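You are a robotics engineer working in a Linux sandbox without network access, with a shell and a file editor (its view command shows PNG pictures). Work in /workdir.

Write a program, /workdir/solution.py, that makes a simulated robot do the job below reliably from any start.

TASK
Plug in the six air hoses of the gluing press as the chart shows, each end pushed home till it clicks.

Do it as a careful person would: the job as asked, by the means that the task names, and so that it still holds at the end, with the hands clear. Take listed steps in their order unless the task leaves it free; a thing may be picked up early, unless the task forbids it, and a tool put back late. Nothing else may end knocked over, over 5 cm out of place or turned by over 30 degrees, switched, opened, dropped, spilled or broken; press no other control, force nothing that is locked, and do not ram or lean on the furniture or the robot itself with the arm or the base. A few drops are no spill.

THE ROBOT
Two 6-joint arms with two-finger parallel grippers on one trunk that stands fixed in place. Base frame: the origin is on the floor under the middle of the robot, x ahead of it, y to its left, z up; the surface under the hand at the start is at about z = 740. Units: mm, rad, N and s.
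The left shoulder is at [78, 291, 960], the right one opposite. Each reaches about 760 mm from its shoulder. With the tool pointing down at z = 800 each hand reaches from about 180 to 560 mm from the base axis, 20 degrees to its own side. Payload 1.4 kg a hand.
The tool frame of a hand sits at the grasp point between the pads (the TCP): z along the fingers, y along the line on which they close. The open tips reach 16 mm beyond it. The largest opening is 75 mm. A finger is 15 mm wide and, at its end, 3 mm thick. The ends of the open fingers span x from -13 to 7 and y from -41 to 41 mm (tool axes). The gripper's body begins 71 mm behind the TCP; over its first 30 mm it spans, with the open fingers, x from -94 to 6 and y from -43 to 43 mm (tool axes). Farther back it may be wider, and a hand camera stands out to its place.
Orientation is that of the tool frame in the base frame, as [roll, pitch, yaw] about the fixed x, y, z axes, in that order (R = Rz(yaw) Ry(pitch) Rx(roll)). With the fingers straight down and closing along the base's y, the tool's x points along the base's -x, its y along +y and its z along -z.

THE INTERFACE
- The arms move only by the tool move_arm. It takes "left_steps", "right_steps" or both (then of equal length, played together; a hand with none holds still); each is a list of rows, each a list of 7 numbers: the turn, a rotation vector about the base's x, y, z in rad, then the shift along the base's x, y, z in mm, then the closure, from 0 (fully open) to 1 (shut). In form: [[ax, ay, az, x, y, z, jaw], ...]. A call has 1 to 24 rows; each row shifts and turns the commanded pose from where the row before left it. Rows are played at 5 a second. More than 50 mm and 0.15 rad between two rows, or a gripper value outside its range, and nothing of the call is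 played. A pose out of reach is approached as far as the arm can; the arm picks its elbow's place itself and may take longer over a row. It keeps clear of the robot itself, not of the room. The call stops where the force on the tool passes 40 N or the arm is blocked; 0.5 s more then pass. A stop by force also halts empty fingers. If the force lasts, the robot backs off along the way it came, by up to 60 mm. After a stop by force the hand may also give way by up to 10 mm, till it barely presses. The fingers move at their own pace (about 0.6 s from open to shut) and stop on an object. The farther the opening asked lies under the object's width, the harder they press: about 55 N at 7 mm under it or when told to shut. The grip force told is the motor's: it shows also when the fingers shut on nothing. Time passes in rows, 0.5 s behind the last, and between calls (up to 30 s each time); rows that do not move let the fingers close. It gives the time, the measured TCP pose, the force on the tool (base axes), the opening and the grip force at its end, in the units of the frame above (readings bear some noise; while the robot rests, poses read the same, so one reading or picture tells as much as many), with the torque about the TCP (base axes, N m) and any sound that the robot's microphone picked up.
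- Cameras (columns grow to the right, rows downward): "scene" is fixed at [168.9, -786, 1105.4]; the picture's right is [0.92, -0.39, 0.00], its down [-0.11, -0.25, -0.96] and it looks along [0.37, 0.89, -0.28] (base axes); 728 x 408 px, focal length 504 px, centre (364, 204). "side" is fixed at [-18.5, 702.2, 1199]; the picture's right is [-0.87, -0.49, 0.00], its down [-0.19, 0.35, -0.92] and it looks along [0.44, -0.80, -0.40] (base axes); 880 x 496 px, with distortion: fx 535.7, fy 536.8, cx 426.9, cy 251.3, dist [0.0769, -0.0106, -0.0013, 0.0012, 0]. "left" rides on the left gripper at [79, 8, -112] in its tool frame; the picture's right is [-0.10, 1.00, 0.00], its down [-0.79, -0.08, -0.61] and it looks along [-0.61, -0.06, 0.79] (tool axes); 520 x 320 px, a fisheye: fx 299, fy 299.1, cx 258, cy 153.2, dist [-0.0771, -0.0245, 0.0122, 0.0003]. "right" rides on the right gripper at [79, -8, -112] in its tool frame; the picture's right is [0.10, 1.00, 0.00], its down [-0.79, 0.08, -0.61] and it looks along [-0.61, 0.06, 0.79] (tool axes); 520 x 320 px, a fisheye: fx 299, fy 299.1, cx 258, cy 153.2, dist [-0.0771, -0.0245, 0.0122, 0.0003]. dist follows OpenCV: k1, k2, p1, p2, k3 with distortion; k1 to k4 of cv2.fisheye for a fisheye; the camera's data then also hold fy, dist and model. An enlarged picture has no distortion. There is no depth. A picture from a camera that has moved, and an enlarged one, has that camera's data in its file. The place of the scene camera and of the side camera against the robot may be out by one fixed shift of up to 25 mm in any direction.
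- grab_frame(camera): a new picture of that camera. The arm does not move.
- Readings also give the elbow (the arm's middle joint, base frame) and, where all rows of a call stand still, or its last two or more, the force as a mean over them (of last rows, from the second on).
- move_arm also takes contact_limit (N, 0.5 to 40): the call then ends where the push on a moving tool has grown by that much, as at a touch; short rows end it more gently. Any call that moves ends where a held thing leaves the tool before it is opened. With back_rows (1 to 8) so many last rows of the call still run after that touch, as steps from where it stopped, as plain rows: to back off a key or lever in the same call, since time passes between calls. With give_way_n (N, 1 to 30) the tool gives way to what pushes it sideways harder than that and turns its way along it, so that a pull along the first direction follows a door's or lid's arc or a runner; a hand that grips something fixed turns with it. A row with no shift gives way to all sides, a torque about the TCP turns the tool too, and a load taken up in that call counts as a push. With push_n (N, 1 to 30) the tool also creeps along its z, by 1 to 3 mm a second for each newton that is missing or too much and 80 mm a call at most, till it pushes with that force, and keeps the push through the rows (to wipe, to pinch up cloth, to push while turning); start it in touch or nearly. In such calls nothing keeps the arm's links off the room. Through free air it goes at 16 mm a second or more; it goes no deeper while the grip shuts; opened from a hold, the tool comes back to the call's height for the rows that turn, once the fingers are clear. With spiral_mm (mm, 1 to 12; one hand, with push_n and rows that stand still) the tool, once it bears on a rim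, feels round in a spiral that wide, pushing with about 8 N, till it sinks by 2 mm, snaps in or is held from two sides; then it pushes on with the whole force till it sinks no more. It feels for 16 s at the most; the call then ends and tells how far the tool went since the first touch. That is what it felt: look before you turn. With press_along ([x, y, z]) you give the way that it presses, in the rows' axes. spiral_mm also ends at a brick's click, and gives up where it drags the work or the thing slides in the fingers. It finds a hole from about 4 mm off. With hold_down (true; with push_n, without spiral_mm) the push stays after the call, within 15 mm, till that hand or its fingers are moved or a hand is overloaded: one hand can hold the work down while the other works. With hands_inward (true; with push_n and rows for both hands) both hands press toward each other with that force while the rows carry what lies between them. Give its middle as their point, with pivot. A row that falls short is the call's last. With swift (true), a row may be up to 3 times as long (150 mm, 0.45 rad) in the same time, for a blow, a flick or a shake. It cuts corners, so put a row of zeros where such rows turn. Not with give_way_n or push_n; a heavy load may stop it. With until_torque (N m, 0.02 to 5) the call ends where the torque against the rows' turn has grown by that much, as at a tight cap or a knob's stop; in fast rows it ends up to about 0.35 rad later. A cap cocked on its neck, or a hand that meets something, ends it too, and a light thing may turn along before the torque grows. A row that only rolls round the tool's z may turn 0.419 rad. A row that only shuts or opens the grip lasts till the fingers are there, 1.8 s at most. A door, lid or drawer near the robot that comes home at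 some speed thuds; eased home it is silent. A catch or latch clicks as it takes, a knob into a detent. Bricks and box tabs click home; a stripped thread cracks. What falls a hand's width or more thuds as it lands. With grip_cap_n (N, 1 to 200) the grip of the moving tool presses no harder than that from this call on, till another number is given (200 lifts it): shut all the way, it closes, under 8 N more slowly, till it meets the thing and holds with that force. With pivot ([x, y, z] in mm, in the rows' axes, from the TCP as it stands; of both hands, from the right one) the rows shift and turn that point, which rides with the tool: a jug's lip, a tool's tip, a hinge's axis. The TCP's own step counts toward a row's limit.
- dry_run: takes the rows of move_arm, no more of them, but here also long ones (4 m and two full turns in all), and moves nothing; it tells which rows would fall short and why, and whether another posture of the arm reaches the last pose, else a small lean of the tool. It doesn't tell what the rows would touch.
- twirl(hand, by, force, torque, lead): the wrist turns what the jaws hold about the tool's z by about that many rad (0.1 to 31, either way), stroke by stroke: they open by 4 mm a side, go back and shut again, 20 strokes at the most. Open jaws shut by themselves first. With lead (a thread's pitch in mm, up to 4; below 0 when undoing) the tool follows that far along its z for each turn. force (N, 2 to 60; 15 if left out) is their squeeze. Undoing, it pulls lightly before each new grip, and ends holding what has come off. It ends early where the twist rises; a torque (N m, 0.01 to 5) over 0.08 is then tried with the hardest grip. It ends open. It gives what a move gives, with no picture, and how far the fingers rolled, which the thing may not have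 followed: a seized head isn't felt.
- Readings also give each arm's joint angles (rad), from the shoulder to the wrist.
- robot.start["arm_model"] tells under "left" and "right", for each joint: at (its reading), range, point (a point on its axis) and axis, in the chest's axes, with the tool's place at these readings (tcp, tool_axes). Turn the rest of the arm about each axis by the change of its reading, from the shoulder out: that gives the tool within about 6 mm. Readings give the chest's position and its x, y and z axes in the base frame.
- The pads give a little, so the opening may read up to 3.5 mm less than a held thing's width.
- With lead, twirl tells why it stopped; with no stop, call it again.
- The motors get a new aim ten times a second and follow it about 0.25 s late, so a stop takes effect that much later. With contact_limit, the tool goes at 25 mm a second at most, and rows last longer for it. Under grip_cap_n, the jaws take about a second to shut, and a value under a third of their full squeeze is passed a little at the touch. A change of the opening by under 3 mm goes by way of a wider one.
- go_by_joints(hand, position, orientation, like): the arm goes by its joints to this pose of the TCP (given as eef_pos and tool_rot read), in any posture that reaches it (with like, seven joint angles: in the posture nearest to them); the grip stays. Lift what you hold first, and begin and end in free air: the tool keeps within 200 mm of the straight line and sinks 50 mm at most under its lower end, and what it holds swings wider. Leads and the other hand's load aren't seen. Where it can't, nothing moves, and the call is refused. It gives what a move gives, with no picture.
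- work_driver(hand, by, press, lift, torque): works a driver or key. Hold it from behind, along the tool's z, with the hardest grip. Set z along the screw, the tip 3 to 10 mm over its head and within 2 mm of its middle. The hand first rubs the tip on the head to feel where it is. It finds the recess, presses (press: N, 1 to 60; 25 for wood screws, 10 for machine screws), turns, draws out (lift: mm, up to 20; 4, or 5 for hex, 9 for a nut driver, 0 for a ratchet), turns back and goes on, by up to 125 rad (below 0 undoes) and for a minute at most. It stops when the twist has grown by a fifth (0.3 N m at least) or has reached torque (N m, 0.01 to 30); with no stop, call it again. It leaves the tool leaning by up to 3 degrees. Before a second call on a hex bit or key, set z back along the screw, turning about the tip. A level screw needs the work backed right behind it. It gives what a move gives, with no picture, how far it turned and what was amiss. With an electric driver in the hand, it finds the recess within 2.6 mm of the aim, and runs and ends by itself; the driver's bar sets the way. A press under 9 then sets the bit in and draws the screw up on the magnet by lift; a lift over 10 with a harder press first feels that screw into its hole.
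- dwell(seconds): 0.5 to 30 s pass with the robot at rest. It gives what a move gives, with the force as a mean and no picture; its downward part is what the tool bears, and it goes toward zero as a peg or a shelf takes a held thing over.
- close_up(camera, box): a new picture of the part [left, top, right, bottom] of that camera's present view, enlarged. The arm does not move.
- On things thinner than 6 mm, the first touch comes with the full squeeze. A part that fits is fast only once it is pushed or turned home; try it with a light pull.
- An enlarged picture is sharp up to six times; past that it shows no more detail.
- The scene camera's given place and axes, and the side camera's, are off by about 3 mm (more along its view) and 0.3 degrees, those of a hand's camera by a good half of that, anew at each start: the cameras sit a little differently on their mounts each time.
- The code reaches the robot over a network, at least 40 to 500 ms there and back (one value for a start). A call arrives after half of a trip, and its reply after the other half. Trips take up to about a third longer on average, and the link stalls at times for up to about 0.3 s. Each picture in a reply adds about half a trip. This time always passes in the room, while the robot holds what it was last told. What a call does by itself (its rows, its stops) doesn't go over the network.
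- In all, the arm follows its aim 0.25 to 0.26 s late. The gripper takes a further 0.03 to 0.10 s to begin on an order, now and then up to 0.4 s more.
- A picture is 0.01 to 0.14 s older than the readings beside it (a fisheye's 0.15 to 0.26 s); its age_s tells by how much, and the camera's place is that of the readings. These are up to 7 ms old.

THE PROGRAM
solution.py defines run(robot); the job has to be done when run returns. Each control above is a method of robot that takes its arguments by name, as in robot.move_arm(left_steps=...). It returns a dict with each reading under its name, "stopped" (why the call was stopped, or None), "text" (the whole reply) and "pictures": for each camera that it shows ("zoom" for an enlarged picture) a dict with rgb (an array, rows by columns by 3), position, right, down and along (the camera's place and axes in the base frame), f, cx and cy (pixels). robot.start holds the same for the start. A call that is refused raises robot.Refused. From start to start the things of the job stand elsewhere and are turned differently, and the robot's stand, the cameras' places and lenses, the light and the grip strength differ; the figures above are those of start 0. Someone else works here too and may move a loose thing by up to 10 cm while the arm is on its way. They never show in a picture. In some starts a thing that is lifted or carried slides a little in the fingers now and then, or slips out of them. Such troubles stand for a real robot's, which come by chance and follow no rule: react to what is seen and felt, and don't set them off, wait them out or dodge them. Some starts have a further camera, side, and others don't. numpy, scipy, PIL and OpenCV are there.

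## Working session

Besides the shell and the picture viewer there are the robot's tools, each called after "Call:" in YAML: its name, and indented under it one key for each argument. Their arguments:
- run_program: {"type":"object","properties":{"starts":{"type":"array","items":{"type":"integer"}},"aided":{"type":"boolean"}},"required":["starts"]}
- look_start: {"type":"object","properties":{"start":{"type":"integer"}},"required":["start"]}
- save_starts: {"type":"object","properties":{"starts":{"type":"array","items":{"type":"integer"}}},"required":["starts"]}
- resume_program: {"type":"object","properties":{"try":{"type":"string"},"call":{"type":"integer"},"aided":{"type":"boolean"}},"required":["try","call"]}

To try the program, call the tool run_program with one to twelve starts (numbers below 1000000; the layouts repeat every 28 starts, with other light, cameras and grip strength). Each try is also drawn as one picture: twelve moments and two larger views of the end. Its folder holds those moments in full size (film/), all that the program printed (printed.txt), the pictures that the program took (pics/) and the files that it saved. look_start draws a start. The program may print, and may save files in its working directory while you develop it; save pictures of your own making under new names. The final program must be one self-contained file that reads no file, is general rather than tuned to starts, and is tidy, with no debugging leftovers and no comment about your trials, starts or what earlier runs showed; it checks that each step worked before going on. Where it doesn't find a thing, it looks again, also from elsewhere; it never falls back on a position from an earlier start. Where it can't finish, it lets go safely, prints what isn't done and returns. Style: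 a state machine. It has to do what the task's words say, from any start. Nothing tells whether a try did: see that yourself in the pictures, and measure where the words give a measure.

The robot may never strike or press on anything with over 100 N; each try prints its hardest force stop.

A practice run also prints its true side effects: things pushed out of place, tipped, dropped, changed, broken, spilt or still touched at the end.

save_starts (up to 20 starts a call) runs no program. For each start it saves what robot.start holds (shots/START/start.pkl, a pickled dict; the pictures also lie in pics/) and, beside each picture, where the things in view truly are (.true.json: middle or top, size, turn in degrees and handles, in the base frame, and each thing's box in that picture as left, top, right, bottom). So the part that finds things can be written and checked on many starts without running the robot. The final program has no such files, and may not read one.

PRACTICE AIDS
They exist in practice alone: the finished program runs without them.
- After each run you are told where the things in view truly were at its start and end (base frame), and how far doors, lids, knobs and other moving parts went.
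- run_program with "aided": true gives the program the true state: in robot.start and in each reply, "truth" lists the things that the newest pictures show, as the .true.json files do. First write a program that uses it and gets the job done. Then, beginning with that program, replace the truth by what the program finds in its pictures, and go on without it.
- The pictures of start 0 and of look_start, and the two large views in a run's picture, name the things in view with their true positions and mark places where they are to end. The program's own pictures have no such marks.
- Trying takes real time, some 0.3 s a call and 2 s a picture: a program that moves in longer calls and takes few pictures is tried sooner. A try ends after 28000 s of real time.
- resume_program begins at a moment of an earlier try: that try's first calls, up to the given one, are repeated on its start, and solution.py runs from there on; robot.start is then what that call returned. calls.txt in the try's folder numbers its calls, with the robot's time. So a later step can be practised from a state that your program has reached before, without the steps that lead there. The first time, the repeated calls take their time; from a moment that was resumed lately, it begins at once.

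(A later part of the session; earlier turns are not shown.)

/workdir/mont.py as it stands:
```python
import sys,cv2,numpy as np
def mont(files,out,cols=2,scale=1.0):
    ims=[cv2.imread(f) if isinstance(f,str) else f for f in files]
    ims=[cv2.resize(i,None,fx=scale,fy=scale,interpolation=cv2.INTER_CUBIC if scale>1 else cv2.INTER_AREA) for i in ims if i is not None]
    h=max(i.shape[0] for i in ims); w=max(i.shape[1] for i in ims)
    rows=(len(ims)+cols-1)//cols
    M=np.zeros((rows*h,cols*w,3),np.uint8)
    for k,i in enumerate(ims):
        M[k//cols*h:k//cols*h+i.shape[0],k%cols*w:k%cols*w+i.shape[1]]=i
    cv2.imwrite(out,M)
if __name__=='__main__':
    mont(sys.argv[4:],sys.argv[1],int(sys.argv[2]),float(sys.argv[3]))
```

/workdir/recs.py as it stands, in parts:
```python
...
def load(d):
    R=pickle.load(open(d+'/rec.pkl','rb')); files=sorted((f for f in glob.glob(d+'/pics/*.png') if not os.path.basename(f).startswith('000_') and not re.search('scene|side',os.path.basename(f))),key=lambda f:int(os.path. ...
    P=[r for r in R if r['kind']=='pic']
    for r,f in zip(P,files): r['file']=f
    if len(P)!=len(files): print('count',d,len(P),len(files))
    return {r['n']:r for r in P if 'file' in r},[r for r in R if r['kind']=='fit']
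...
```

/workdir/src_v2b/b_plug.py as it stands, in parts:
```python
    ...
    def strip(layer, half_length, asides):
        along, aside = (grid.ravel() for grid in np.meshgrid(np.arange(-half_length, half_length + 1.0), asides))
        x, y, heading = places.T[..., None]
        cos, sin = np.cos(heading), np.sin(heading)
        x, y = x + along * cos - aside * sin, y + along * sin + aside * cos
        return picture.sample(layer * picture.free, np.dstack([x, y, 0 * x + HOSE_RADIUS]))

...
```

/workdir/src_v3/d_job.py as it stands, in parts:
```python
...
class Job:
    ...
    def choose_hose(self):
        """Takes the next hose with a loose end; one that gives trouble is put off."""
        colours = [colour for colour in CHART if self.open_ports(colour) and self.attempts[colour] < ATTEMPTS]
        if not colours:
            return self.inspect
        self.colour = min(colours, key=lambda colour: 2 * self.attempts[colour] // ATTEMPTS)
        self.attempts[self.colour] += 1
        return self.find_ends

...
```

View /workdir/tmp/a.png

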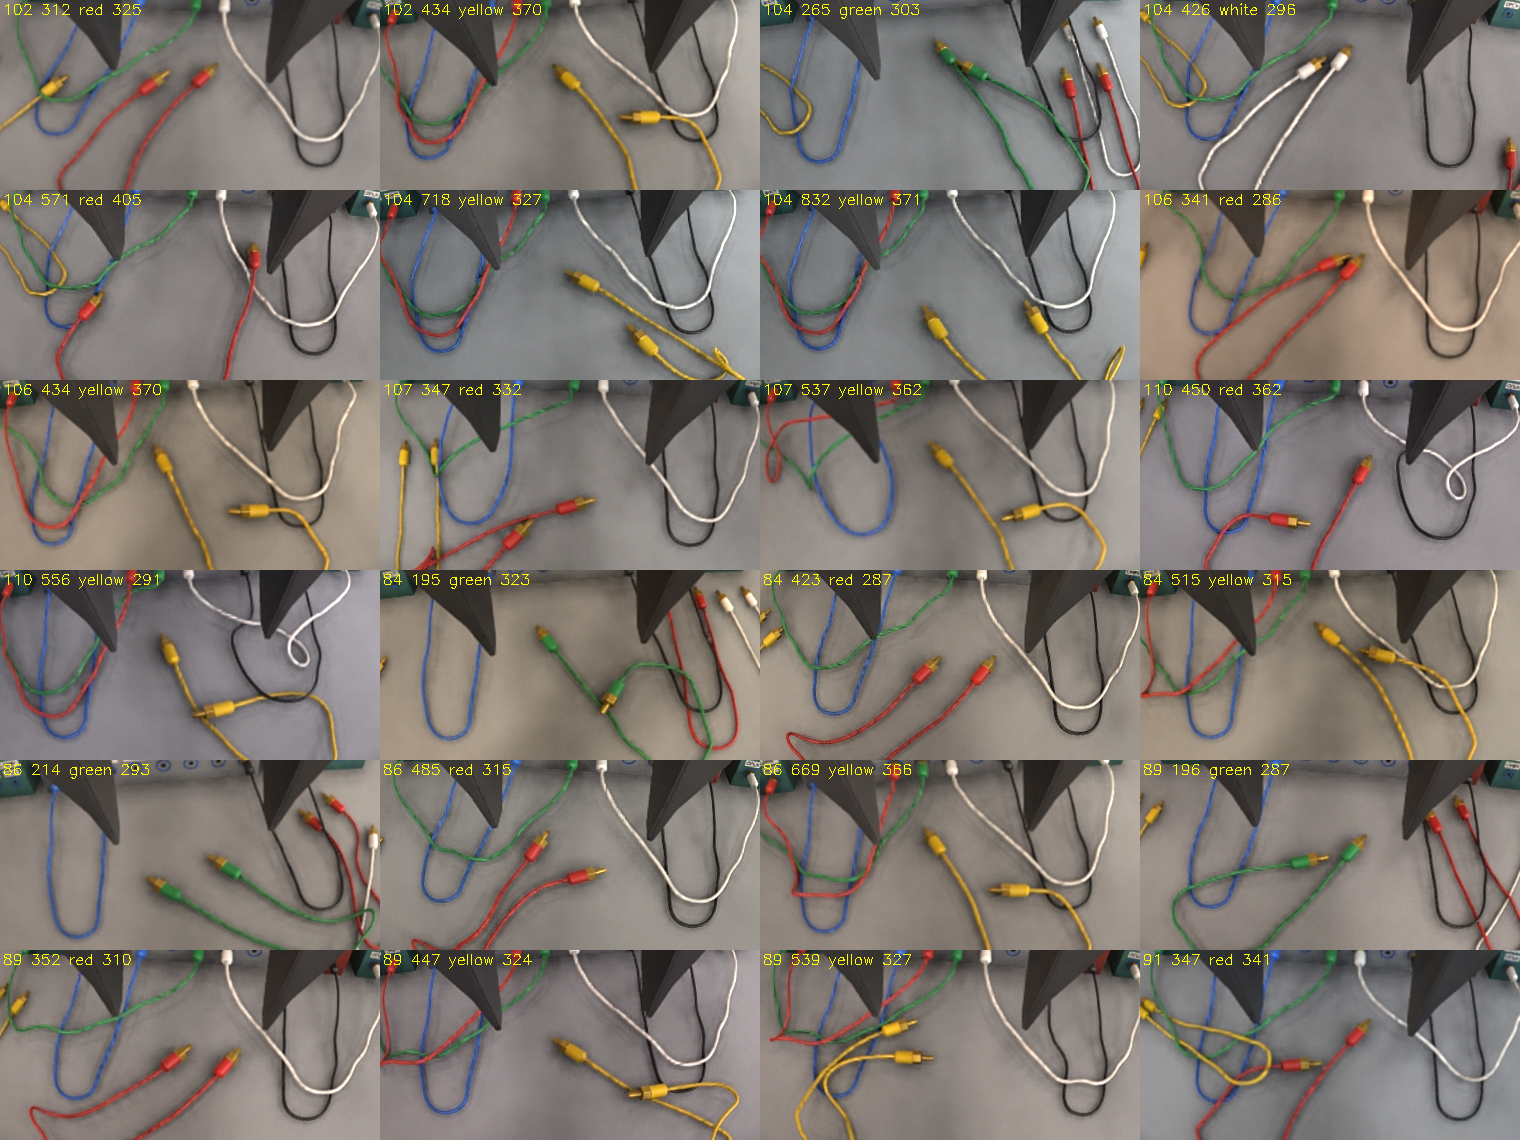

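```bash
cd /workdir; cat > t_rel.py <<'E'
import sys,re
d=sys.argv[1]; a,b=int(sys.argv[2]),int(sys.argv[3]); on=False
for l in open(d+'/log.txt'):
    m=re.match(r'([A-Z_]+) .* n=(\d+)',l)
    if m: on=a<=int(m[2])<=b; st=m[1]
    if not on: continue
    l=re.sub(r' +',' ',l.strip())
    if m and st in('HOVER','RELAY','LIFT'): print(st,m[2],l.split('n='+m[2])[1])
    elif l.startswith('found'): print('  ',l[:170])
    elif l.startswith(('clutter','hoses')): print('  ',l)
    elif 'SHORT' in l or 'ODD' in l or ('stopped' in l and st not in('PICK_UP','LET_GO')) or (st=='PICK_UP' and ' 1 [0. 0.' in l): print('  ',l[:200])
E
python3 t_rel.py runs/016_start104 715 850; python3 t_rel.py runs/016_start96 350 470
```

```text
   ODD {"left joints allow a turn about the tool's z of": [2.967, -1.222]}
   found 718 yellow (-135.6 -9.7 7.0 h51 p0) (-215.6 -63.1 7.0 h31 p0) (-280.3 -154.5 7.0 h-149 p0) [-230 -72 7 h210 t90] [-136 -9 7 h51 t90]
   clutter [30, 63]
   clutter [22, 113]
   clutter [60, 73]
   hoses 718 yellow 7
   ODD {"left joints allow a turn about the tool's z of": [3.142, -1.047]}
   ODD {"left joints allow a turn about the tool's z of": [1.745, -2.618]}
HOVER 725  hose -47 lean -10 flip 0 right (-213.6 -65.4 7.0 h30 p0) relay
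   ODD {"right joints allow a turn about the tool's z of": [1.745, -2.443]}
   hoses 728 yellow 4
   ODD {"right joints allow a turn about the tool's z of": [1.92, -2.269]}
   ODD {"right joints allow a turn about the tool's z of": [1.92, -2.269], 'stopped in row 8 (right hand)': "the force on the tool changed by as much as was asked; the commanded pose now lies on the row'
   ODD {"right joints allow a turn about the tool's z of": [1.92, -2.269]}
   731 1199s r 1 [0. 0. 0. 0. 0. 0.] at [-254.9 -91. 19.7] F [ 0.1 -1.6 2.3] gap 1.6
   ODD {"right joints allow a turn about the tool's z of": [1.92, -1.571]}
RELAY 732  (-70.0 -14.0 7.0 h-0 p0)
   ODD {"right joints allow a turn about the tool's z of": [1.396, -2.793]}
   ODD {"right joints allow a turn about the tool's z of": [1.396, -2.793]}
   ODD {"right joints allow a turn about the tool's z of": [1.396, -2.793]}
   ODD {"right joints allow a turn about the tool's z of": [1.396, -2.793]}
   ODD {"right joints allow a turn about the tool's z of": [1.396, -2.793]}
   ODD {"right joints allow a turn about the tool's z of": [1.222, -2.967]}
   found 740 yellow (-70.3 -13.5 7.0 h-3 p0) (-14.4 -5.3 7.0 h24 p0) (-85.6 -16.5 7.0 h177 p0) (-165.6 -56.3 7.0 h-21 p0) [-87 -12 7 h175 t90] [-30 -11 7 h201 t90]
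   clutter [255, 250]
   clutter [218, 337]
   clutter [276, 160]
   hoses 740 yellow 9
   ODD {"right joints allow a turn about the tool's z of": [1.222, -2.967]}
HOVER 747  hose -71 lean 40 flip 0 right (-69.8 -1.7 7.0 h7 p0) relay
   ODD {"right joints allow a turn about the tool's z of": [1.396, -2.793]}
   hoses 750 yellow 4
   ODD {"right joints allow a turn about the tool's z of": [1.396, -2.793]}
   ODD {"right joints allow a turn about the tool's z of": [1.396, -2.793], 'stopped in row 9 (right hand)': "the force on the tool changed by as much as was asked; the commanded pose now lies on the row
   ODD {"right joints allow a turn about the tool's z of": [1.396, -2.793]}
   753 1238s r 1 [0. 0. 0. 0. 0. 0.] at [-142.4 -12. 17.9] F [-0.7 -1.1 0.7] gap 2.2
   ODD {"right joints allow a turn about the tool's z of": [1.222, -2.967]}
RELAY 754  (-97.0 31.0 7.0 h-0 p0)
   ODD {"right joints allow a turn about the tool's z of": [1.047, -3.142]}
   ODD {"right joints allow a turn about the tool's z of": [1.047, -3.142]}
   ODD {"right joints allow a turn about the tool's z of": [1.047, -3.142], 'stopped in row 7 (right hand)': "the force on the tool changed by as much as was asked; the commanded pose now lies on the row
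   ODD {"right joints allow a turn about the tool's z of": [1.047, -3.142]}
   ODD {"right joints allow a turn about the tool's z of": [1.047, -3.142]}
   ODD {"right joints allow a turn about the tool's z of": [1.222, -2.967]}
   found 762 yellow (-102.5 26.6 7.0 h-18 p0) (-24.0 -6.2 7.0 h-8 p0) (-72.4 3.6 7.0 h-22 p0) (-139.0 12.5 7.0 h-0 p0) [-119 32 8 h162 t90] [-40 -4 7 h171 t90]
   clutter [1, 32]
   clutter [167, 319]
   hoses 762 yellow 6
   ODD {"right joints allow a turn about the tool's z of": [1.222, -2.967]}
HOVER 769  sleeve -18 lean 40 flip 0 right (-22.9 -6.2 7.0 h-9 p0) relay
   ODD {"right joints allow a turn about the tool's z of": [1.222, -2.967]}
   ODD {"right joints allow a turn about the tool's z of": [1.222, -2.967]}
   ODD {"right joints allow a turn about the tool's z of": [1.222, -2.967]}
   ODD {"right joints allow a turn about the tool's z of": [1.222, -2.967], 'stopped in row 7 (right hand)': "the force on the tool changed by as much as was asked; the commanded pose now lies on the row
   ODD {"right joints allow a turn about the tool's z of": [1.222, -2.967]}
   777 1274s r 1 [0. 0. 0. 0. 0. 0.] at [-50.1 -10.5 31.3] F [-4.7 -0.3 9. ] gap 0.0
   ODD {"right joints allow a turn about the tool's z of": [1.222, -2.967]}
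   778 1276s r 1 [0. 0. 0. 0. 0. 0.] at [-49.3 -4. 31.7] F [-4.5 0.1 7.4] gap 15.1
   ODD {"right joints allow a turn about the tool's z of": [1.222, -2.967]}
   ODD {"right joints allow a turn about the tool's z of": [1.222, -2.967]}
   found 782 yellow (-24.0 -8.3 7.0 h-9 p0) (-102.3 26.8 7.0 h-18 p0) (-104.2 5.8 7.0 h-2 p0) (-71.7 -1.2 7.0 h-4 p0) [-119 32 7 h162 t90] [-41 -6 7 h170 t90]
   clutter [191, 364]
   clutter [4, 20]
   hoses 782 yellow 10
   ODD {"right joints allow a turn about the tool's z of": [1.222, -2.967]}
HOVER 789  hose -49 lean 40 flip 0 right (-24.0 -11.7 7.0 h-15 p0) relay
   ODD {"right joints allow a turn about the tool's z of": [1.047, -3.142]}
   hoses 792 yellow 2
   ODD {"right joints allow a turn about the tool's z of": [1.047, -3.142]}
   ODD {"right joints allow a turn about the tool's z of": [1.047, -3.142]}
   ODD {"right joints allow a turn about the tool's z of": [1.047, -3.142], 'stopped in row 10 (right hand)': "the force on the tool changed by as much as was asked; the commanded pose now lies on the ro
   ODD {"right joints allow a turn about the tool's z of": [1.047, -3.142]}
   796 1298s r 1 [0. 0. 0. 0. 0. 0.] at [-80.2 2.5 17.7] F [-1.9 -1.8 1.5] gap 2.0
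   ODD {"right joints allow a turn about the tool's z of": [0.873, -3.316]}
RELAY 797  (-115.0 -23.0 7.0 h-0 p0)
   ODD {"right joints allow a turn about the tool's z of": [1.047, -3.142]}
   ODD {"right joints allow a turn about the tool's z of": [1.222, -2.967]}
   ODD {"right joints allow a turn about the tool's z of": [1.222, -2.967], 'stopped in row 6 (right hand)': "the force on the tool changed by as much as was asked; the commanded pose now lies on the row
   ODD {"right joints allow a turn about the tool's z of": [1.222, -2.967]}
   ODD {"right joints allow a turn about the tool's z of": [1.222, -2.967]}
   ODD {"right joints allow a turn about the tool's z of": [1.222, -2.967]}
   found 805 yellow (-153.6 45.9 7.0 h8 p0) (-113.7 -32.9 7.0 h-15 p0) (-205.5 1.8 7.0 h159 p0) [-171 44 9 h184 t94] [-114 -32 7 h-16 t90]
   clutter [31, 49]
   clutter [2, 0]
   ODD {"right joints allow a turn about the tool's z of": [1.047, -3.142]}
   hoses 811 yellow 28
   ODD {"right joints allow a turn about the tool's z of": [2.618, -1.745]}
HOVER 812  hose 0 lean -10 flip 0 left (-287.5 95.5 7.0 h22 p0) lift
   ODD {"left joints allow a turn about the tool's z of": [3.316, -1.047]}
   hoses 815 yellow 20
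   ODD {"left joints allow a turn about the tool's z of": [2.793, -1.047]}
   ODD {"left joints allow a turn about the tool's z of": [2.793, -1.047], 'stopped in row 8 (left hand)': "the force on the tool changed by as much as was asked; the commanded pose now lies on the row's
   ODD {"left joints allow a turn about the tool's z of": [2.967, -1.047]}
   818 1336s l 1 [0. 0. 0. 0. 0. 0.] at [-286.8 98.7 18.9] F [0.5 0.7 3. ] gap 2.8
   ODD {"left joints allow a turn about the tool's z of": [2.967, -0.873]}
LIFT 819  371.41101998495185
   ODD {"left joints allow a turn about the tool's z of": [1.571, -2.793]}
   ODD {"left joints allow a turn about the tool's z of": [1.571, -2.618]}
   ODD {"left joints allow a turn about the tool's z of": [0.873, -3.316]}
   ODD {"left joints allow a turn about the tool's z of": [0.524, -3.491]}
   ODD {"left joints allow a turn about the tool's z of": [1.571, -2.443]}
   ODD {"left joints allow a turn about the tool's z of": [1.571, -1.571]}
   ODD {"left joints allow a turn about the tool's z of": [1.571, -1.571]}
   ODD {"left joints allow a turn about the tool's z of": [2.618, -1.571]}
   ODD {"left joints allow a turn about the tool's z of": [2.967, -1.222]}
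   found 832 yellow (-193.0 -86.5 7.0 h18 p0) (-185.0 21.3 7.0 h26 p0) (-273.0 -174.7 7.0 h-44 p0) (-272.6 -114.4 7.0 h-145 p0) [-210 -92 8 h198 t90] [-201 13 8 h205 t90]
   clutter [171, 220]
   clutter [24, 22]
   hoses 832 yellow 6
   ODD {"left joints allow a turn about the tool's z of": [1.745, -2.618]}
   ODD {"right joints allow a turn about the tool's z of": [1.222, -2.967]}
HOVER 840  sleeve -18 lean -10 flip 0 right (-192.7 -86.2 7.0 h18 p0) relay
   ODD {"right joints allow a turn about the tool's z of": [1.745, -2.443]}
   ODD {"right joints allow a turn about the tool's z of": [1.745, -2.443]}
   ODD {"right joints allow a turn about the tool's z of": [1.745, -2.443], 'stopped in row 8 (right hand)': "the force on the tool changed by as much as was asked; the commanded pose now lies on the row
   ODD {"right joints allow a turn about the tool's z of": [1.745, -2.443]}
   847 1403s r 1 [0. 0. 0. 0. 0. 0.] at [-208. -90.9 22.4] F [1.5 0.7 1.7] gap 13.7
   ODD {"right joints allow a turn about the tool's z of": [1.745, -2.443]}
   ODD {"right joints allow a turn about the tool's z of": [1.222, -2.967]}
   found 353 red (-144.1 39.1 7.0 h-15 p0) (-138.4 -34.0 7.0 h-36 p0) [-144 39 8 h-14 t90] [-138 -34 7 h-36 t90]
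   clutter [51, 130]
   clutter [0, 0]
   hoses 353 red 20
   ODD {"right joints allow a turn about the tool's z of": [1.047, -3.142]}
   ODD {"right joints allow a turn about the tool's z of": [2.618, -1.571]}
HOVER 359  sleeve -18 lean 40 flip 0 left (-143.2 39.4 7.0 h-14 p0) relay
   ODD {"left joints allow a turn about the tool's z of": [2.618, -1.571]}
   ODD {"left joints allow a turn about the tool's z of": [2.618, -1.571]}
   ODD {"left joints allow a turn about the tool's z of": [2.618, -1.571], 'stopped in row 10 (left hand)': "the force on the tool changed by as much as was asked; the commanded pose now lies on the row'
   ODD {"left joints allow a turn about the tool's z of": [2.618, -1.571]}
   366 631s l 1 [0. 0. 0. 0. 0. 0.] at [-167.8 47.4 16. ] F [-1.7 0.8 1.2] gap 14.1
   ODD {"left joints allow a turn about the tool's z of": [2.618, -1.571]}
RELAY 367  (-79.0 -5.0 7.0 h-0 p0)
   ODD {"left joints allow a turn about the tool's z of": [2.967, -1.222]}
   ODD {"left joints allow a turn about the tool's z of": [2.793, -1.222]}
   ODD {"left joints allow a turn about the tool's z of": [2.793, -1.222]}
   ODD {"left joints allow a turn about the tool's z of": [2.793, -1.222]}
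   ODD {"left joints allow a turn about the tool's z of": [2.793, -1.222]}
   ODD {"left joints allow a turn about the tool's z of": [2.967, -1.047]}
   found 375 red (-87.6 -32.6 7.0 h6 p0) (-82.4 -11.1 7.0 h-5 p0) [-84 -12 7 h-5 t90] [-88 -33 7 h4 t90]
   clutter [126, 238]
   clutter [117, 155]
   hoses 375 red 14
   ODD {"left joints allow a turn about the tool's z of": [2.967, -1.222]}
   ODD {"left joints allow a turn about the tool's z of": [1.745, -2.618]}
HOVER 381  hose -48 lean 40 flip 0 right (-82.3 -12.8 7.0 h-8 p0) relay
   ODD {"right joints allow a turn about the tool's z of": [1.047, -2.967]}
   hoses 384 red 6
   ODD {"right joints allow a turn about the tool's z of": [1.222, -2.967]}
   ODD {"right joints allow a turn about the tool's z of": [1.222, -2.967]}
   ODD {"right joints allow a turn about the tool's z of": [1.222, -2.967]}
   ODD {"right joints allow a turn about the tool's z of": [1.222, -2.967], 'stopped in row 11 (right hand)': "the force on the tool changed by as much as was asked; the commanded pose now lies on the ro
   ODD {"right joints allow a turn about the tool's z of": [1.222, -2.967]}
   389 672s r 1 [0. 0. 0. 0. 0. 0.] at [-134.3 -6.8 17.5] F [-0.9 -1.1 1. ] gap 2.0
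   ODD {"right joints allow a turn about the tool's z of": [1.047, -3.142]}
RELAY 390  (-115.0 -131.0 7.0 h-0 p0)
   ODD {"right joints allow a turn about the tool's z of": [1.571, -2.793]}
   ODD {"right joints allow a turn about the tool's z of": [1.571, -2.618]}
   ODD {"right joints allow a turn about the tool's z of": [1.571, -2.618], 'stopped in row 6 (right hand)': "the force on the tool changed by as much as was asked; the commanded pose now lies on the row
   ODD {"right joints allow a turn about the tool's z of": [1.571, -2.618]}
   ODD {"right joints allow a turn about the tool's z of": [1.571, -2.793]}
   ODD {"right joints allow a turn about the tool's z of": [1.396, -2.793]}
   found 398 red (-89.7 -28.6 7.0 h25 p0) (-117.2 -135.5 7.0 h-3 p0) [-119 -136 7 h-4 t87] [-90 -28 7 h24 t90]
   clutter [99, 93]
   clutter [0, 0]
   ODD {"right joints allow a turn about the tool's z of": [1.396, -2.967]}
   hoses 403 red 17
   ODD {"right joints allow a turn about the tool's z of": [1.745, -2.618]}
   hoses 406 red 15
HOVER 406  hose 0 lean -10 flip 0 right (-283.0 -92.0 7.0 h-30 p0) lift
   ODD {"right joints allow a turn about the tool's z of": [0.873, -3.316]}
   hoses 409 red 9
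   ODD {"right joints allow a turn about the tool's z of": [1.222, -2.793]}
   ODD {"right joints allow a turn about the tool's z of": [1.222, -2.967], 'stopped in row 9 (right hand)': "the force on the tool changed by as much as was asked; the commanded pose now lies on the row
   ODD {"right joints allow a turn about the tool's z of": [1.222, -3.142]}
   412 713s r 1 [0. 0. 0. 0. 0. 0.] at [-279.7 -96.9 19.9] F [ 0.1 -0.7 0.5] gap 2.1
   ODD {"right joints allow a turn about the tool's z of": [1.047, -2.793]}
LIFT 413  341.7449875491672
   ODD {"right joints allow a turn about the tool's z of": [2.793, -1.571]}
   ODD {"right joints allow a turn about the tool's z of": [2.618, -1.571]}
   ODD {"right joints allow a turn about the tool's z of": [3.316, -0.873]}
   ODD {"right joints allow a turn about the tool's z of": [3.316, -0.698]}
   ODD {"right joints allow a turn about the tool's z of": [2.618, -1.571]}
   ODD {"right joints allow a turn about the tool's z of": [1.571, -1.396]}
   ODD {"right joints allow a turn about the tool's z of": [1.571, -1.396]}
   ODD {"right joints allow a turn about the tool's z of": [1.571, -2.618]}
   ODD {"right joints allow a turn about the tool's z of": [1.222, -2.967]}
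   found 426 red (-151.5 37.5 7.0 h-45 p0) (-139.8 -24.8 7.0 h-52 p0) [-152 36 7 h-45 t90] [-151 -12 7 h128 t90]
   clutter [51, 142]
   clutter [0, 0]
   hoses 426 red 20
   ODD {"right joints allow a turn about the tool's z of": [1.047, -3.142]}
   ODD {"right joints allow a turn about the tool's z of": [2.618, -1.571]}
HOVER 432  sleeve -18 lean 40 flip 0 left (-150.9 37.5 7.0 h-45 p0) relay
   ODD {"left joints allow a turn about the tool's z of": [2.094, -2.094]}
   ODD {"left joints allow a turn about the tool's z of": [1.92, -2.094]}
   ODD {"left joints allow a turn about the tool's z of": [2.094, -2.094]}
   ODD {"left joints allow a turn about the tool's z of": [1.92, -2.094], 'stopped in row 9 (left hand)': "the force on the tool changed by as much as was asked; the commanded pose now lies on the row's 
   ODD {"left joints allow a turn about the tool's z of": [1.92, -2.094]}
   440 783s l 1 [0. 0. 0. 0. 0. 0.] at [-166.8 54.6 16.3] F [-2. 1. 0.2] gap 14.6
   ODD {"left joints allow a turn about the tool's z of": [2.094, -2.094]}
RELAY 441  (-79.0 -5.0 7.0 h-0 p0)
   ODD {"left joints allow a turn about the tool's z of": [2.967, -1.222]}
   ODD {"left joints allow a turn about the tool's z of": [2.793, -1.222]}
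   ODD {"left joints allow a turn about the tool's z of": [2.793, -1.222]}
   ODD {"left joints allow a turn about the tool's z of": [2.793, -1.222]}
   ODD {"left joints allow a turn about the tool's z of": [2.793, -1.222]}
   ODD {"left joints allow a turn about the tool's z of": [2.967, -1.222]}
   found 449 red (-77.0 -8.1 7.0 h-3 p0) (-90.9 -40.0 7.0 h-41 p0) [-78 -9 7 h-9 t87] [-105 -30 8 h132 t94]
   clutter [139, 34]
   clutter [126, 75]
   hoses 449 red 5
   ODD {"left joints allow a turn about the tool's z of": [2.967, -1.222]}
   ODD {"left joints allow a turn about the tool's z of": [1.745, -2.618]}
HOVER 455  nut -2 lean 40 flip 0 right (-76.5 -7.9 7.0 h-4 p0) relay
   ODD {"right joints allow a turn about the tool's z of": [1.222, -2.793]}
   ODD {"right joints allow a turn about the tool's z of": [1.396, -2.793]}
   ODD {"right joints allow a turn about the tool's z of": [1.396, -2.793]}
   ODD {"right joints allow a turn about the tool's z of": [1.396, -2.793]}
   ODD {"right joints allow a turn about the tool's z of": [1.396, -2.793], 'stopped in row 10 (right hand)': "the force on the tool changed by as much as was asked; the commanded pose now lies on the ro
   ODD {"right joints allow a turn about the tool's z of": [1.396, -2.793]}
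   464 826s r 1 [0. 0. 0. 0. 0. 0.] at [-83.2 -6.2 16.5] F [-1.1 -0.5 1.6] gap 14.5
   ODD {"right joints allow a turn about the tool's z of": [1.396, -2.793]}
RELAY 465  (-151.0 -32.0 7.0 h-0 p0)
   ODD {"right joints allow a turn about the tool's z of": [1.222, -2.967]}
   ODD {"right joints allow a turn about the tool's z of": [1.222, -2.793]}
   ODD {"right joints allow a turn about the tool's z of": [1.222, -2.793], 'stopped in row 3 (right hand)': "the force on the tool changed by as much as was asked; the commanded pose now lies on the row
   ODD {"right joints allow a turn about the tool's z of": [1.222, -2.793]}
   ODD {"right joints allow a turn about the tool's z of": [1.222, -2.967]}
   ODD {"right joints allow a turn about the tool's z of": [1.222, -2.967]}
   found 473 red (-130.1 -23.5 7.0 h-4 p0) (-160.8 -50.8 7.0 h-16 p0) [-162 -50 7 h-16 t90] [-147 -21 7 h176 t90]
   clutter [0, 0]
   clutter [0, 0]
```

```bash
cd /workdir; cat > v_seq.py <<'E'
"Wide views between calls. usage: v_seq.py dir a b [dir a b ...]"
from recs import *
ims=[]; A=sys.argv[1:]
for d,a,b in zip(A[::3],A[1::3],A[2::3]):
    P,F=load(glob.glob('runs/'+d)[0])
    for n,r in P.items():
        if int(a)<=n<=int(b) and not r['zoom'] and r['state'] in os.environ.get('ST','find_ends').split():
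            im=cv2.imread(r['file']); im=np.clip(im*min(2,125/np.median(im)),0,255).astype(np.uint8)[::-1,::-1][110:,70:-70].copy()
            cv2.putText(im,f"{d.split('t')[-1]} {n} {r['colour']} {r['state']}",(2,14),0,.5,(0,255,255)); ims.append(im)
mont(ims[:20],'tmp/a.png',4,1)
E
python3 v_seq.py 016_start104 715 850 016_start96 350 470 016_start89 444 560
```

```text
(no output)
```

View /workdir/tmp/a.png

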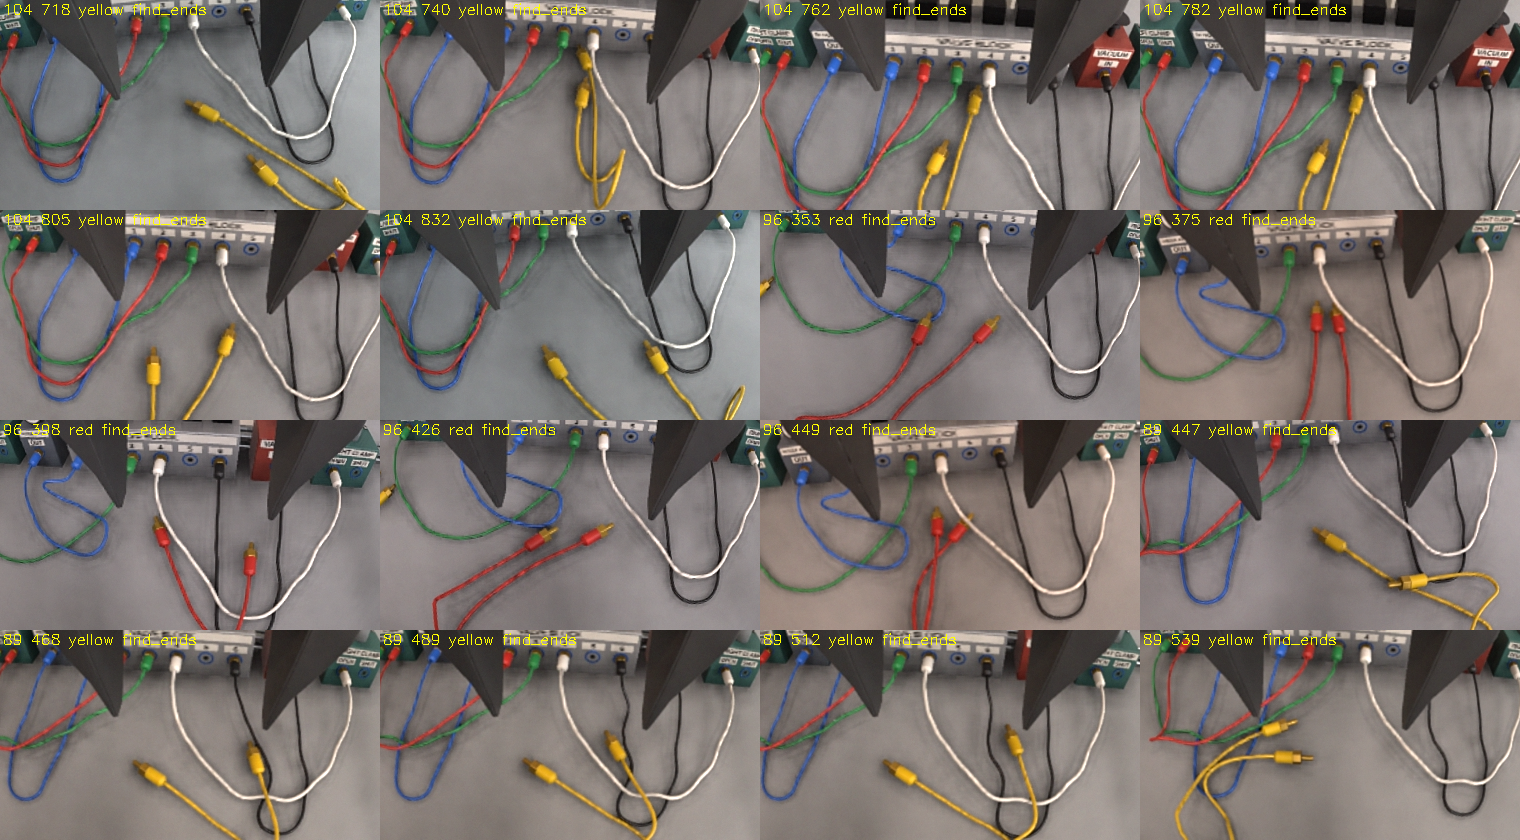

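```bash
cd /workdir; sed -i "s/or 'ODD' in l /or ('ODD' in l and 'short' in l) /; s/('stopped' in l and st/('stopped' in l and 'ODD' not in l and st/" t_rel.py
grep -h ODD runs/016_*/log.txt | sed -E 's/"(left|right) joints allow[^]]*\],? ?//; s/[0-9.-]+/N/g' | sort | uniq -c | sort -rn | cut -c1-260 | head -12
echo; grep -v ODD runs/016_start86/log.txt | awk '/^LINE_UP.* white try 2/{p=1} p{print} /^LET_GO/{if(p)exit}' | sed -E 's/ +/ /g' | cut -c1-170
echo; for d in 96 98; do grep -v ODD runs/016_start$d/log.txt | grep -B3 -A1 -E '^   [0-9]+ .*stopped' | grep -A3 '^RELAY' | grep -B2 stopped | sed -E 's/ +/ /g'| cut -c1-170 | head -8; done
```

```text
   4755    ODD {}
    156    ODD {'stopped in row N (right hand)': "the force on the tool changed by as much as was asked; the commanded pose now lies on the row's line, as far along as the tool got"}
    139    ODD {'stopped in row N (left hand)': "the force on the tool changed by as much as was asked; the commanded pose now lies on the row's line, as far along as the tool got"}
      6    ODD {'left hand out of reach, approached as far as the arm can': 'row N (row N: joint N at its end (N is at the shoulder); short by N mm and N rad)', }
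      1    ODD {'stopped in row N (right hand)': 'the held thing left the tool; the commanded pose is now the measured one'}

LINE_UP valve 4 white try 2 t=609 n=351 
 352 610s r 1 [-0. 0.2 0.3 17. 1.2 -9.5] at [-53.8 -19.9 40.8] F [-1.6 -0.9 1.8] gap 13.7 
 look 354 right sighted True offset [ 0.1 0.1 -0.2 0.5 -0.1 0.4]
 fit 355 white (-29.3 -19.5 30.7 h-0 p-0) -> (-30.3 -19.0 32.0 h0 p-2) [112 15 57 43 16] 
PUSH valve 4 white try 2 t=611 n=355 
 356 614s r 2 [ 0.5 -0.1 0.1 4.5 0.1 0.5] at [-49.1 -18.4 40.5] F [-1.3 0. 1.4] gap 13.7 
 357 615s r 2 [ 0.1 -0. -0. 4.5 -0.5 -0.1] at [-45.6 -18.5 40.3] F [-1.2 -1.7 1. ] gap 13.7 
 358 616s r 2 [-0. 0.1 0. 4.5 -0.4 0. ] at [-39.4 -18.6 40.8] F [-2.1 -0.7 0.1] gap 13.7 
 359 617s r 2 [-0.2 0.2 0.1 4.5 -0.4 -0.2] at [-37.8 -18.9 39.1] F [-2.9 -2.1 1. ] gap 13.7 
 360 618s r 2 [-0. -0.4 -0.2 4.5 -0.3 0.7] at [-36.9 -19.1 38.4] F [-1.1 0.5 -0.1] gap 13.7 
 361 619s r 2 [ 0. -1.2 -0.4 4.4 -0.2 1.6] at [-35.3 -19.4 37.4] F [-0.6 2.4 1.4] gap 13.6 
 362 620s r 2 [ 0.1 -1. -0.5 4.4 0.1 2.6] at [-34.5 -19.7 37.3] F [-6.1 -1.5 -0.6] gap 13.6 
 363 622s r 2 [ 0.1 -0.9 -0.4 4.4 0.4 2.7] at [-33.9 -19.3 37.8] F [-3.9 1.6 2. ] gap 13.6 
 364 623s r 2 [ 0.2 -0.9 -0.3 4.4 0. 2.3] at [-33.2 -19.9 37.9] F [-7.7 -0.2 0.8] gap 13.6 
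 365 624s r 2 [ 0.3 -1. -0.2 4.4 0.5 2.2] at [-32.8 -19.6 38.4] F [-6.9 0.3 1. ] gap 13.6 
 366 625s r 2 [ 0.3 -1.1 -0.3 4.4 0.3 1.7] at [-32.1 -20.2 37.7] F [-7.9 0.2 1.8] gap 13.6 
 367 626s r 2 [ 0.3 -0.9 -0.4 4.4 0.8 2.3] at [-31.2 -20.3 37. ] F [-10. 1.3 1.9] gap 13.6 
 368 627s r 2 [ 0.4 -1. -0.3 4.4 0.9 3. ] at [-30.6 -20.1 37.4] F [-14.7 -1.2 -0.2] gap 13.6 
 369 628s r 2 [ 0.5 -1.1 -0.2 4.4 0.8 2.6] at [-30.1 -20.1 37.4] F [-14.3 -0.2 1.6] gap 13.6 
 370 630s r 2 [ 0.3 -1. -0.3 4.4 0.8 2.6] at [-29.5 -20.3 36.9] F [-18.1 -3.4 2.8] gap 13.6 
 371 631s r 4 [ -2.8 11.2 3.7 -42.3 -3.7 -27.4] at [-33. -19.7 35.5] F [-3.8 -1. 1. ] gap 13.6 SHORT
 372 632s r 3 [ -0. 0. -0. -22.1 -0. -0. ] at [-50.5 -19.1 35.4] F [ 1.9 1.7 -1.9] gap 13.6 
LINE_UP valve 4 white try 2 t=632 n=372 
 373 633s r 1 [ 0.1 -1.3 -0.9 -2.9 0.1 6.6] at [-55.9 -19.3 41.1] F [ 2.4 1.8 -1.3] gap 13.6 
 look 375 right sighted True offset [ 0.3 0.2 -0. 0. -2.1 1.3]
 fit 376 white (-30.5 -22.0 31.0 h-0 p-1) -> (-31.2 -21.4 32.3 h0 p-2) [109 17 58 41 18] 
PUSH valve 4 white try 2 t=635 n=376 
 377 637s r 2 [ 0.4 -0.5 0.2 4.4 2.9 0.1] at [-49.5 -17.7 42.7] F [-0.9 -0.5 0.5] gap 13.6 
 378 638s r 2 [-0.2 0.2 0.1 4.5 -0.5 -1.3] at [-45.9 -19.3 41.4] F [-2.8 -1.9 0. ] gap 13.6 
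 379 639s r 2 [-0.1 0.2 0.4 4.5 0.4 -0.6] at [-39.1 -17.8 42.6] F [-2.7 -1.3 -0.6] gap 13.6 
 380 640s r 2 [-0.2 0.3 0.2 4.5 -0.5 -1.2] at [-37.3 -18.4 39.4] F [-3.7 -1.5 0.9] gap 13.3 
 381 641s r 2 [ 0.2 -0.3 -0.2 4.5 -0.2 0.9] at [-36.5 -18.6 38.5] F [-6.6 -2.6 2.6] gap 13.3 
 382 642s r 2 [ 0.4 -1.2 -0.4 4.4 0. 1.6] at [-36.2 -19.2 37.5] F [-2.9 0.7 1. ] gap 13.3 
 383 644s r 2 [ 0. -1.1 -0.5 4.4 0.5 2.5] at [-34.7 -21.1 37.4] F [-0.8 1.1 -0.8] gap 13.3 
 384 645s r 2 [ 0.5 -0.9 -0. 4.4 2.2 2.6] at [-33.8 -20.7 37.3] F [-6.9 -3.7 -0.5] gap 11.6 
 385 646s r 2 [ 0.7 -1. -0.1 4.4 1.9 2.7] at [-33.1 -20.4 37.8] F [-2.8 1.3 1.6] gap 11.6 
 386 647s r 2 [ 0.5 -0.8 0. 4.4 1.7 2.3] at [-32.6 -20.7 37.2] F [-5.7 -0.9 1. ] gap 11.6 
 387 648s r 2 [ 0.6 -0.9 0.1 4.4 2. 2.9] at [-32. -20.6 37.5] F [-7.8 -1.8 0.7] gap 11.6 
 388 649s r 2 [ 0.5 -1.1 0. 4.4 1.9 2.5] at [-31. -20.9 36.9] F [-7.6 0.3 0.5] gap 11.6 
 389 650s r 2 [ 0.6 -0.9 -0.3 4.4 2.1 3.1] at [-30.8 -20.6 36.8] F [-13.6 -4.5 0.3] gap 11.6 
 390 652s r 2 [ 0.7 -1.1 -0.2 4.4 1.8 3.2] at [-30.4 -21. 37.2] F [-12.7 -3.1 0.4] gap 11.6 
 391 653s r 2 [ 0.6 -1.1 -0.4 4.4 2.2 2.8] at [-30. -20.4 36.8] F [-10.8 -1.6 1.3] gap 11.6 
 392 654s r 4 [ -5.6 10.7 1.6 -41.5 -17. -27.5] at [-32.8 -20.6 35.1] F [-2.2 0.8 0.7] gap 11.6 SHORT
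 393 656s r 3 [ -0. 0. -0. -22.1 -0.1 -0. ] at [-42.3 -19.5 38.7] F [-1.5 -1.3 1.2] gap 0.3 stopped in row 3 (right hand): the held thing left the tool; 
LINE_UP valve 4 white try 2 t=656 n=393 
 394 656s r 1 [ 0.4 -0.5 -0.2 -11.2 0.5 3.4] at [-55. -19.4 38.3] F [ 2.8 1.9 -1.8] gap 0.3 
LET_GO valve 4 white try 2 t=656 n=394 

RELAY right clamp shut yellow try 2 t=1064 n=585 (-151.0 4.0 7.0 h-0 p0)
 586 1069s r 8 [ 1.1 3.3 -38.9 -67.7 63.9 -15.2] at [-159.2 -5.6 81.2] F [ 4.3 0.8 -2.6] gap 14.6 stopped in row 7 (right hand): the force on the tool changed 
RELAY right clamp shut yellow try 3 t=836 n=501 (-151.0 22.0 7.0 h-0 p0)
 502 842s r 7 [ 3.7 4.2 -36.4 -62.6 91.8 -13. ] at [-154.7 -1.5 79.6] F [ 4. 0.5 -2.9] gap 14.7 stopped in row 6 (right hand): the force on the tool changed 
```

```bash
cd /workdir; for d in 84 86; do grep -v ODD runs/016_start$d/log.txt | grep -B2 -A2 SHORT | sed -E 's/ +/ /g'| cut -c1-150; echo; done | head -50; echo hose grips; for d in runs/016_*; do grep -v ODD $d/log.txt | awk -v d=${d##*t} '/^HOVER/{h=($0~/ hose /); c=$0} /^PICK_UP/{p=1;next} /^[A-Z]/{p=0} p&&h&&/ 1 \[0\. 0\./{match($0,/gap [0-9.]+/); g=substr($0,RSTART+4,RLENGTH-4); match($0,/at \[[^]]*\]/); if(g<0.8||g>4.8){match(c,/n=.*/); print d,substr(c,RSTART),g}; p=0}'; done
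```

```text
 143 204s l 2 [-0.3 -0.8 0.2 4.3 -1.3 1.8] at [-28.3 170.6 43.7] F [-14.4 1.7 8.4] gap 14.4 
 144 205s l 2 [-0.4 -1. 0. 4.2 -1.3 1.8] at [-25.5 170.4 43.8] F [-10.6 0.3 6.1] gap 14.4 snap 
 145 207s l 4 [ 2.1 6.6 -1. -24.9 6.2 -14. ] at [-26.8 169.7 43.9] F [ 0.1 -0.9 0.2] gap 14.4 SHORT
 146 208s l 1 [0. 0. 0. 0. 0. 0.] at [-27.3 170.3 43.1] F [ 1.9 -0.8 -0.5] gap 23.4 
 147 209s l 3 [ -0. -0. -0. -12.6 -0.1 65.7] at [-39.3 169.8 107.2] F [-0.2 -0.1 -1.1] gap 23.4 
--
 528 864s r 11 [ 0. 0. 0. 0. 0. -22.] at [-209. -130.1 18.4] F [ 2.2 -0.2 2.9] gap 15.6 stopped in row 9 (right hand): the force on the tool changed 
 529 865s r 1 [0. 0. 0. 0. 0. 0.] at [-208.5 -129.3 18.3] F [-1. -1.7 0.5] gap 1.8 
 530 867s r 7 [ 0.2 0.2 0. -54.7 1. 35.1] at [-229.9 -119.4 46. ] F [ 7.4 2.4 -0.6] gap 1.8 SHORT
RELAY right clamp shut yellow try 2 t=867 n=530 (-160.0 -5.0 7.0 h-0 p0)
 531 878s r 9 [ -1.2 8.5 0.5 -23.8 116. 80.3] at [-281.7 -14.2 132.8] F [ 0.6 -0.4 0.6] gap 1.7 SHORT
LET_GO right clamp shut yellow try 2 t=878 n=531 
 532 880s r 7 [ 1.6 -7.4 -0.1 -2.1 0.3 -93.6] at [-284.5 -13.8 40.2] F [ 0.1 -1. 1.5] gap 1.7 
--
 603 986s r 2 [ 0.5 -0.9 -0.1 4.2 1.5 1.7] at [-25.9 -60. 42.9] F [-10. -2.1 3.3] gap 14.4 
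 604 987s r 2 [ 0.1 -0.7 -0.1 4.3 1.3 1.4] at [-24. -59.9 42.5] F [-13.9 -2.8 7.4] gap 14.4 snap 
 605 988s r 4 [ -3. 6.7 0.8 -24.9 -8.7 -15.1] at [-26. -59.2 42.4] F [-1. 0.7 0.7] gap 14.4 SHORT
 606 990s r 1 [0. 0. 0. 0. 0. 0.] at [-24.1 -59. 42.8] F [-1.9 0.3 1.5] gap 23.7 
 607 991s r 3 [ 0. 0. -0. -13.1 0. 65.5] at [-37.2 -58.9 105.5] F [ 2.3 0.7 -0.9] gap 23.7 

CHOOSE_HOSE left clamp open green try 3 t=356 n=208 
FIND_ENDS left clamp open green try 4 t=356 n=208 
 209 357s l 7 [ -1. -6.6 34.8 49.8 127.5 106. ] at [-284.3 -129.1 87.3] F [-0.8 1.5 -0.9] gap 74.5 SHORT
 210 358s l 1 [-0.1 0.3 0. 15.8 -3.8 24.9] at [-283.5 -129.2 90.4] F [ 0.9 -2. -0.6] gap 74.5 
 211 361s l 13 [ -6.9 -21.4 34. 126. 321. 105.6] at [-152.7 201.5 197.5] F [ 0.5 -0.8 -0.6] gap 74.5 
--
 369 628s r 2 [ 0.5 -1.1 -0.2 4.4 0.8 2.6] at [-30.1 -20.1 37.4] F [-14.3 -0.2 1.6] gap 13.6 
 370 630s r 2 [ 0.3 -1. -0.3 4.4 0.8 2.6] at [-29.5 -20.3 36.9] F [-18.1 -3.4 2.8] gap 13.6 
 371 631s r 4 [ -2.8 11.2 3.7 -42.3 -3.7 -27.4] at [-33. -19.7 35.5] F [-3.8 -1. 1. ] gap 13.6 SHORT
 372 632s r 3 [ -0. 0. -0. -22.1 -0. -0. ] at [-50.5 -19.1 35.4] F [ 1.9 1.7 -1.9] gap 13.6 
LINE_UP valve 4 white try 2 t=632 n=372 
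--
 390 652s r 2 [ 0.7 -1.1 -0.2 4.4 1.8 3.2] at [-30.4 -21. 37.2] F [-12.7 -3.1 0.4] gap 11.6 
 391 653s r 2 [ 0.6 -1.1 -0.4 4.4 2.2 2.8] at [-30. -20.4 36.8] F [-10.8 -1.6 1.3] gap 11.6 
 392 654s r 4 [ -5.6 10.7 1.6 -41.5 -17. -27.5] at [-32.8 -20.6 35.1] F [-2.2 0.8 0.7] gap 11.6 SHORT
 393 656s r 3 [ -0. 0. -0. -22.1 -0.1 -0. ] at [-42.3 -19.5 38.7] F [-1.5 -1.3 1.2] gap 0.3 stopped in row 3 (right hand): the held thing left the too
LINE_UP valve 4 white try 2 t=656 n=393 
--
 515 870s l 2 [-0.2 -1. 0. 4.6 -0.6 1.8] at [-26.4 255.5 35.6] F [-21.6 0.5 13.9] gap 14.4 
 516 871s l 2 [-0.2 -1.1 0. 4.6 -0.5 2.5] at [-26.1 255.5 35. ] F [-20. 0.7 16.4] gap 14.4 
 517 873s l 4 [ 1.2 10.6 -1. -40.3 3.9 -22.6] at [-28.3 255.1 34.5] F [-5.1 -0.6 8.1] gap 14.4 SHORT
 518 874s l 3 [ 0. -0. -0. -21.9 0. 0.2] at [-42.4 254.9 34.7] F [ 1.8 -0.6 -1. ] gap 14.4 
LINE_UP left clamp shut red try 2 t=874 n=518 
--
CHOOSE_HOSE right clamp shut yellow try 2 t=1128 n=663 
FIND_ENDS right clamp shut yellow try 3 t=1128 n=663 
 664 1129s l 7 [ -1.3 -6.8 35.1 51.8 126.3 108.7] at [-285.7 -130.5 89.9] F [-0.4 2.2 0.6] gap 74.6 SHORT
 665 1130s l 1 [-0.1 0.3 0. 15.7 -3.3 25. ] at [-285.1 -128.5 89.7] F [ 1.1 -2.5 0.2] gap 74.6 SHORT
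 666 1133s l 13 [ -6.9 -21.6 34.2 128.4 320.2 107.4] at [-152.4 201.5 197.6] F [-1.1 -0.9 -0.9] gap 74.6 
 667 1136s l 9 [ 1.2 15.4 -0.1 -74.6 -196.4 -10. ] at [-228.8 -0.5 188.5] F [-2. 1.7 0. ] gap 74.6 
hose grips
102 n=117 hose -71 lean 40 flip 0 left (-19.7 224.5 7.0 h-22 p0) relay 0.0
104 n=197 hose -88 lean 40 flip 0 left (-72.3 73.6 7.0 h-22 p0) relay 0.0
84 n=251 hose -71 lean 40 flip 0 left (-153.9 -11.9 7.0 h-68 p0) relay 0.0
93 n=188 hose -47 lean 40 flip 0 left (-81.9 71.6 7.0 h7 p0) relay 0.7
98 n=517 hose -73 lean 40 flip 0 left (-107.1 19.6 7.0 h30 p0) relay 0.2
```

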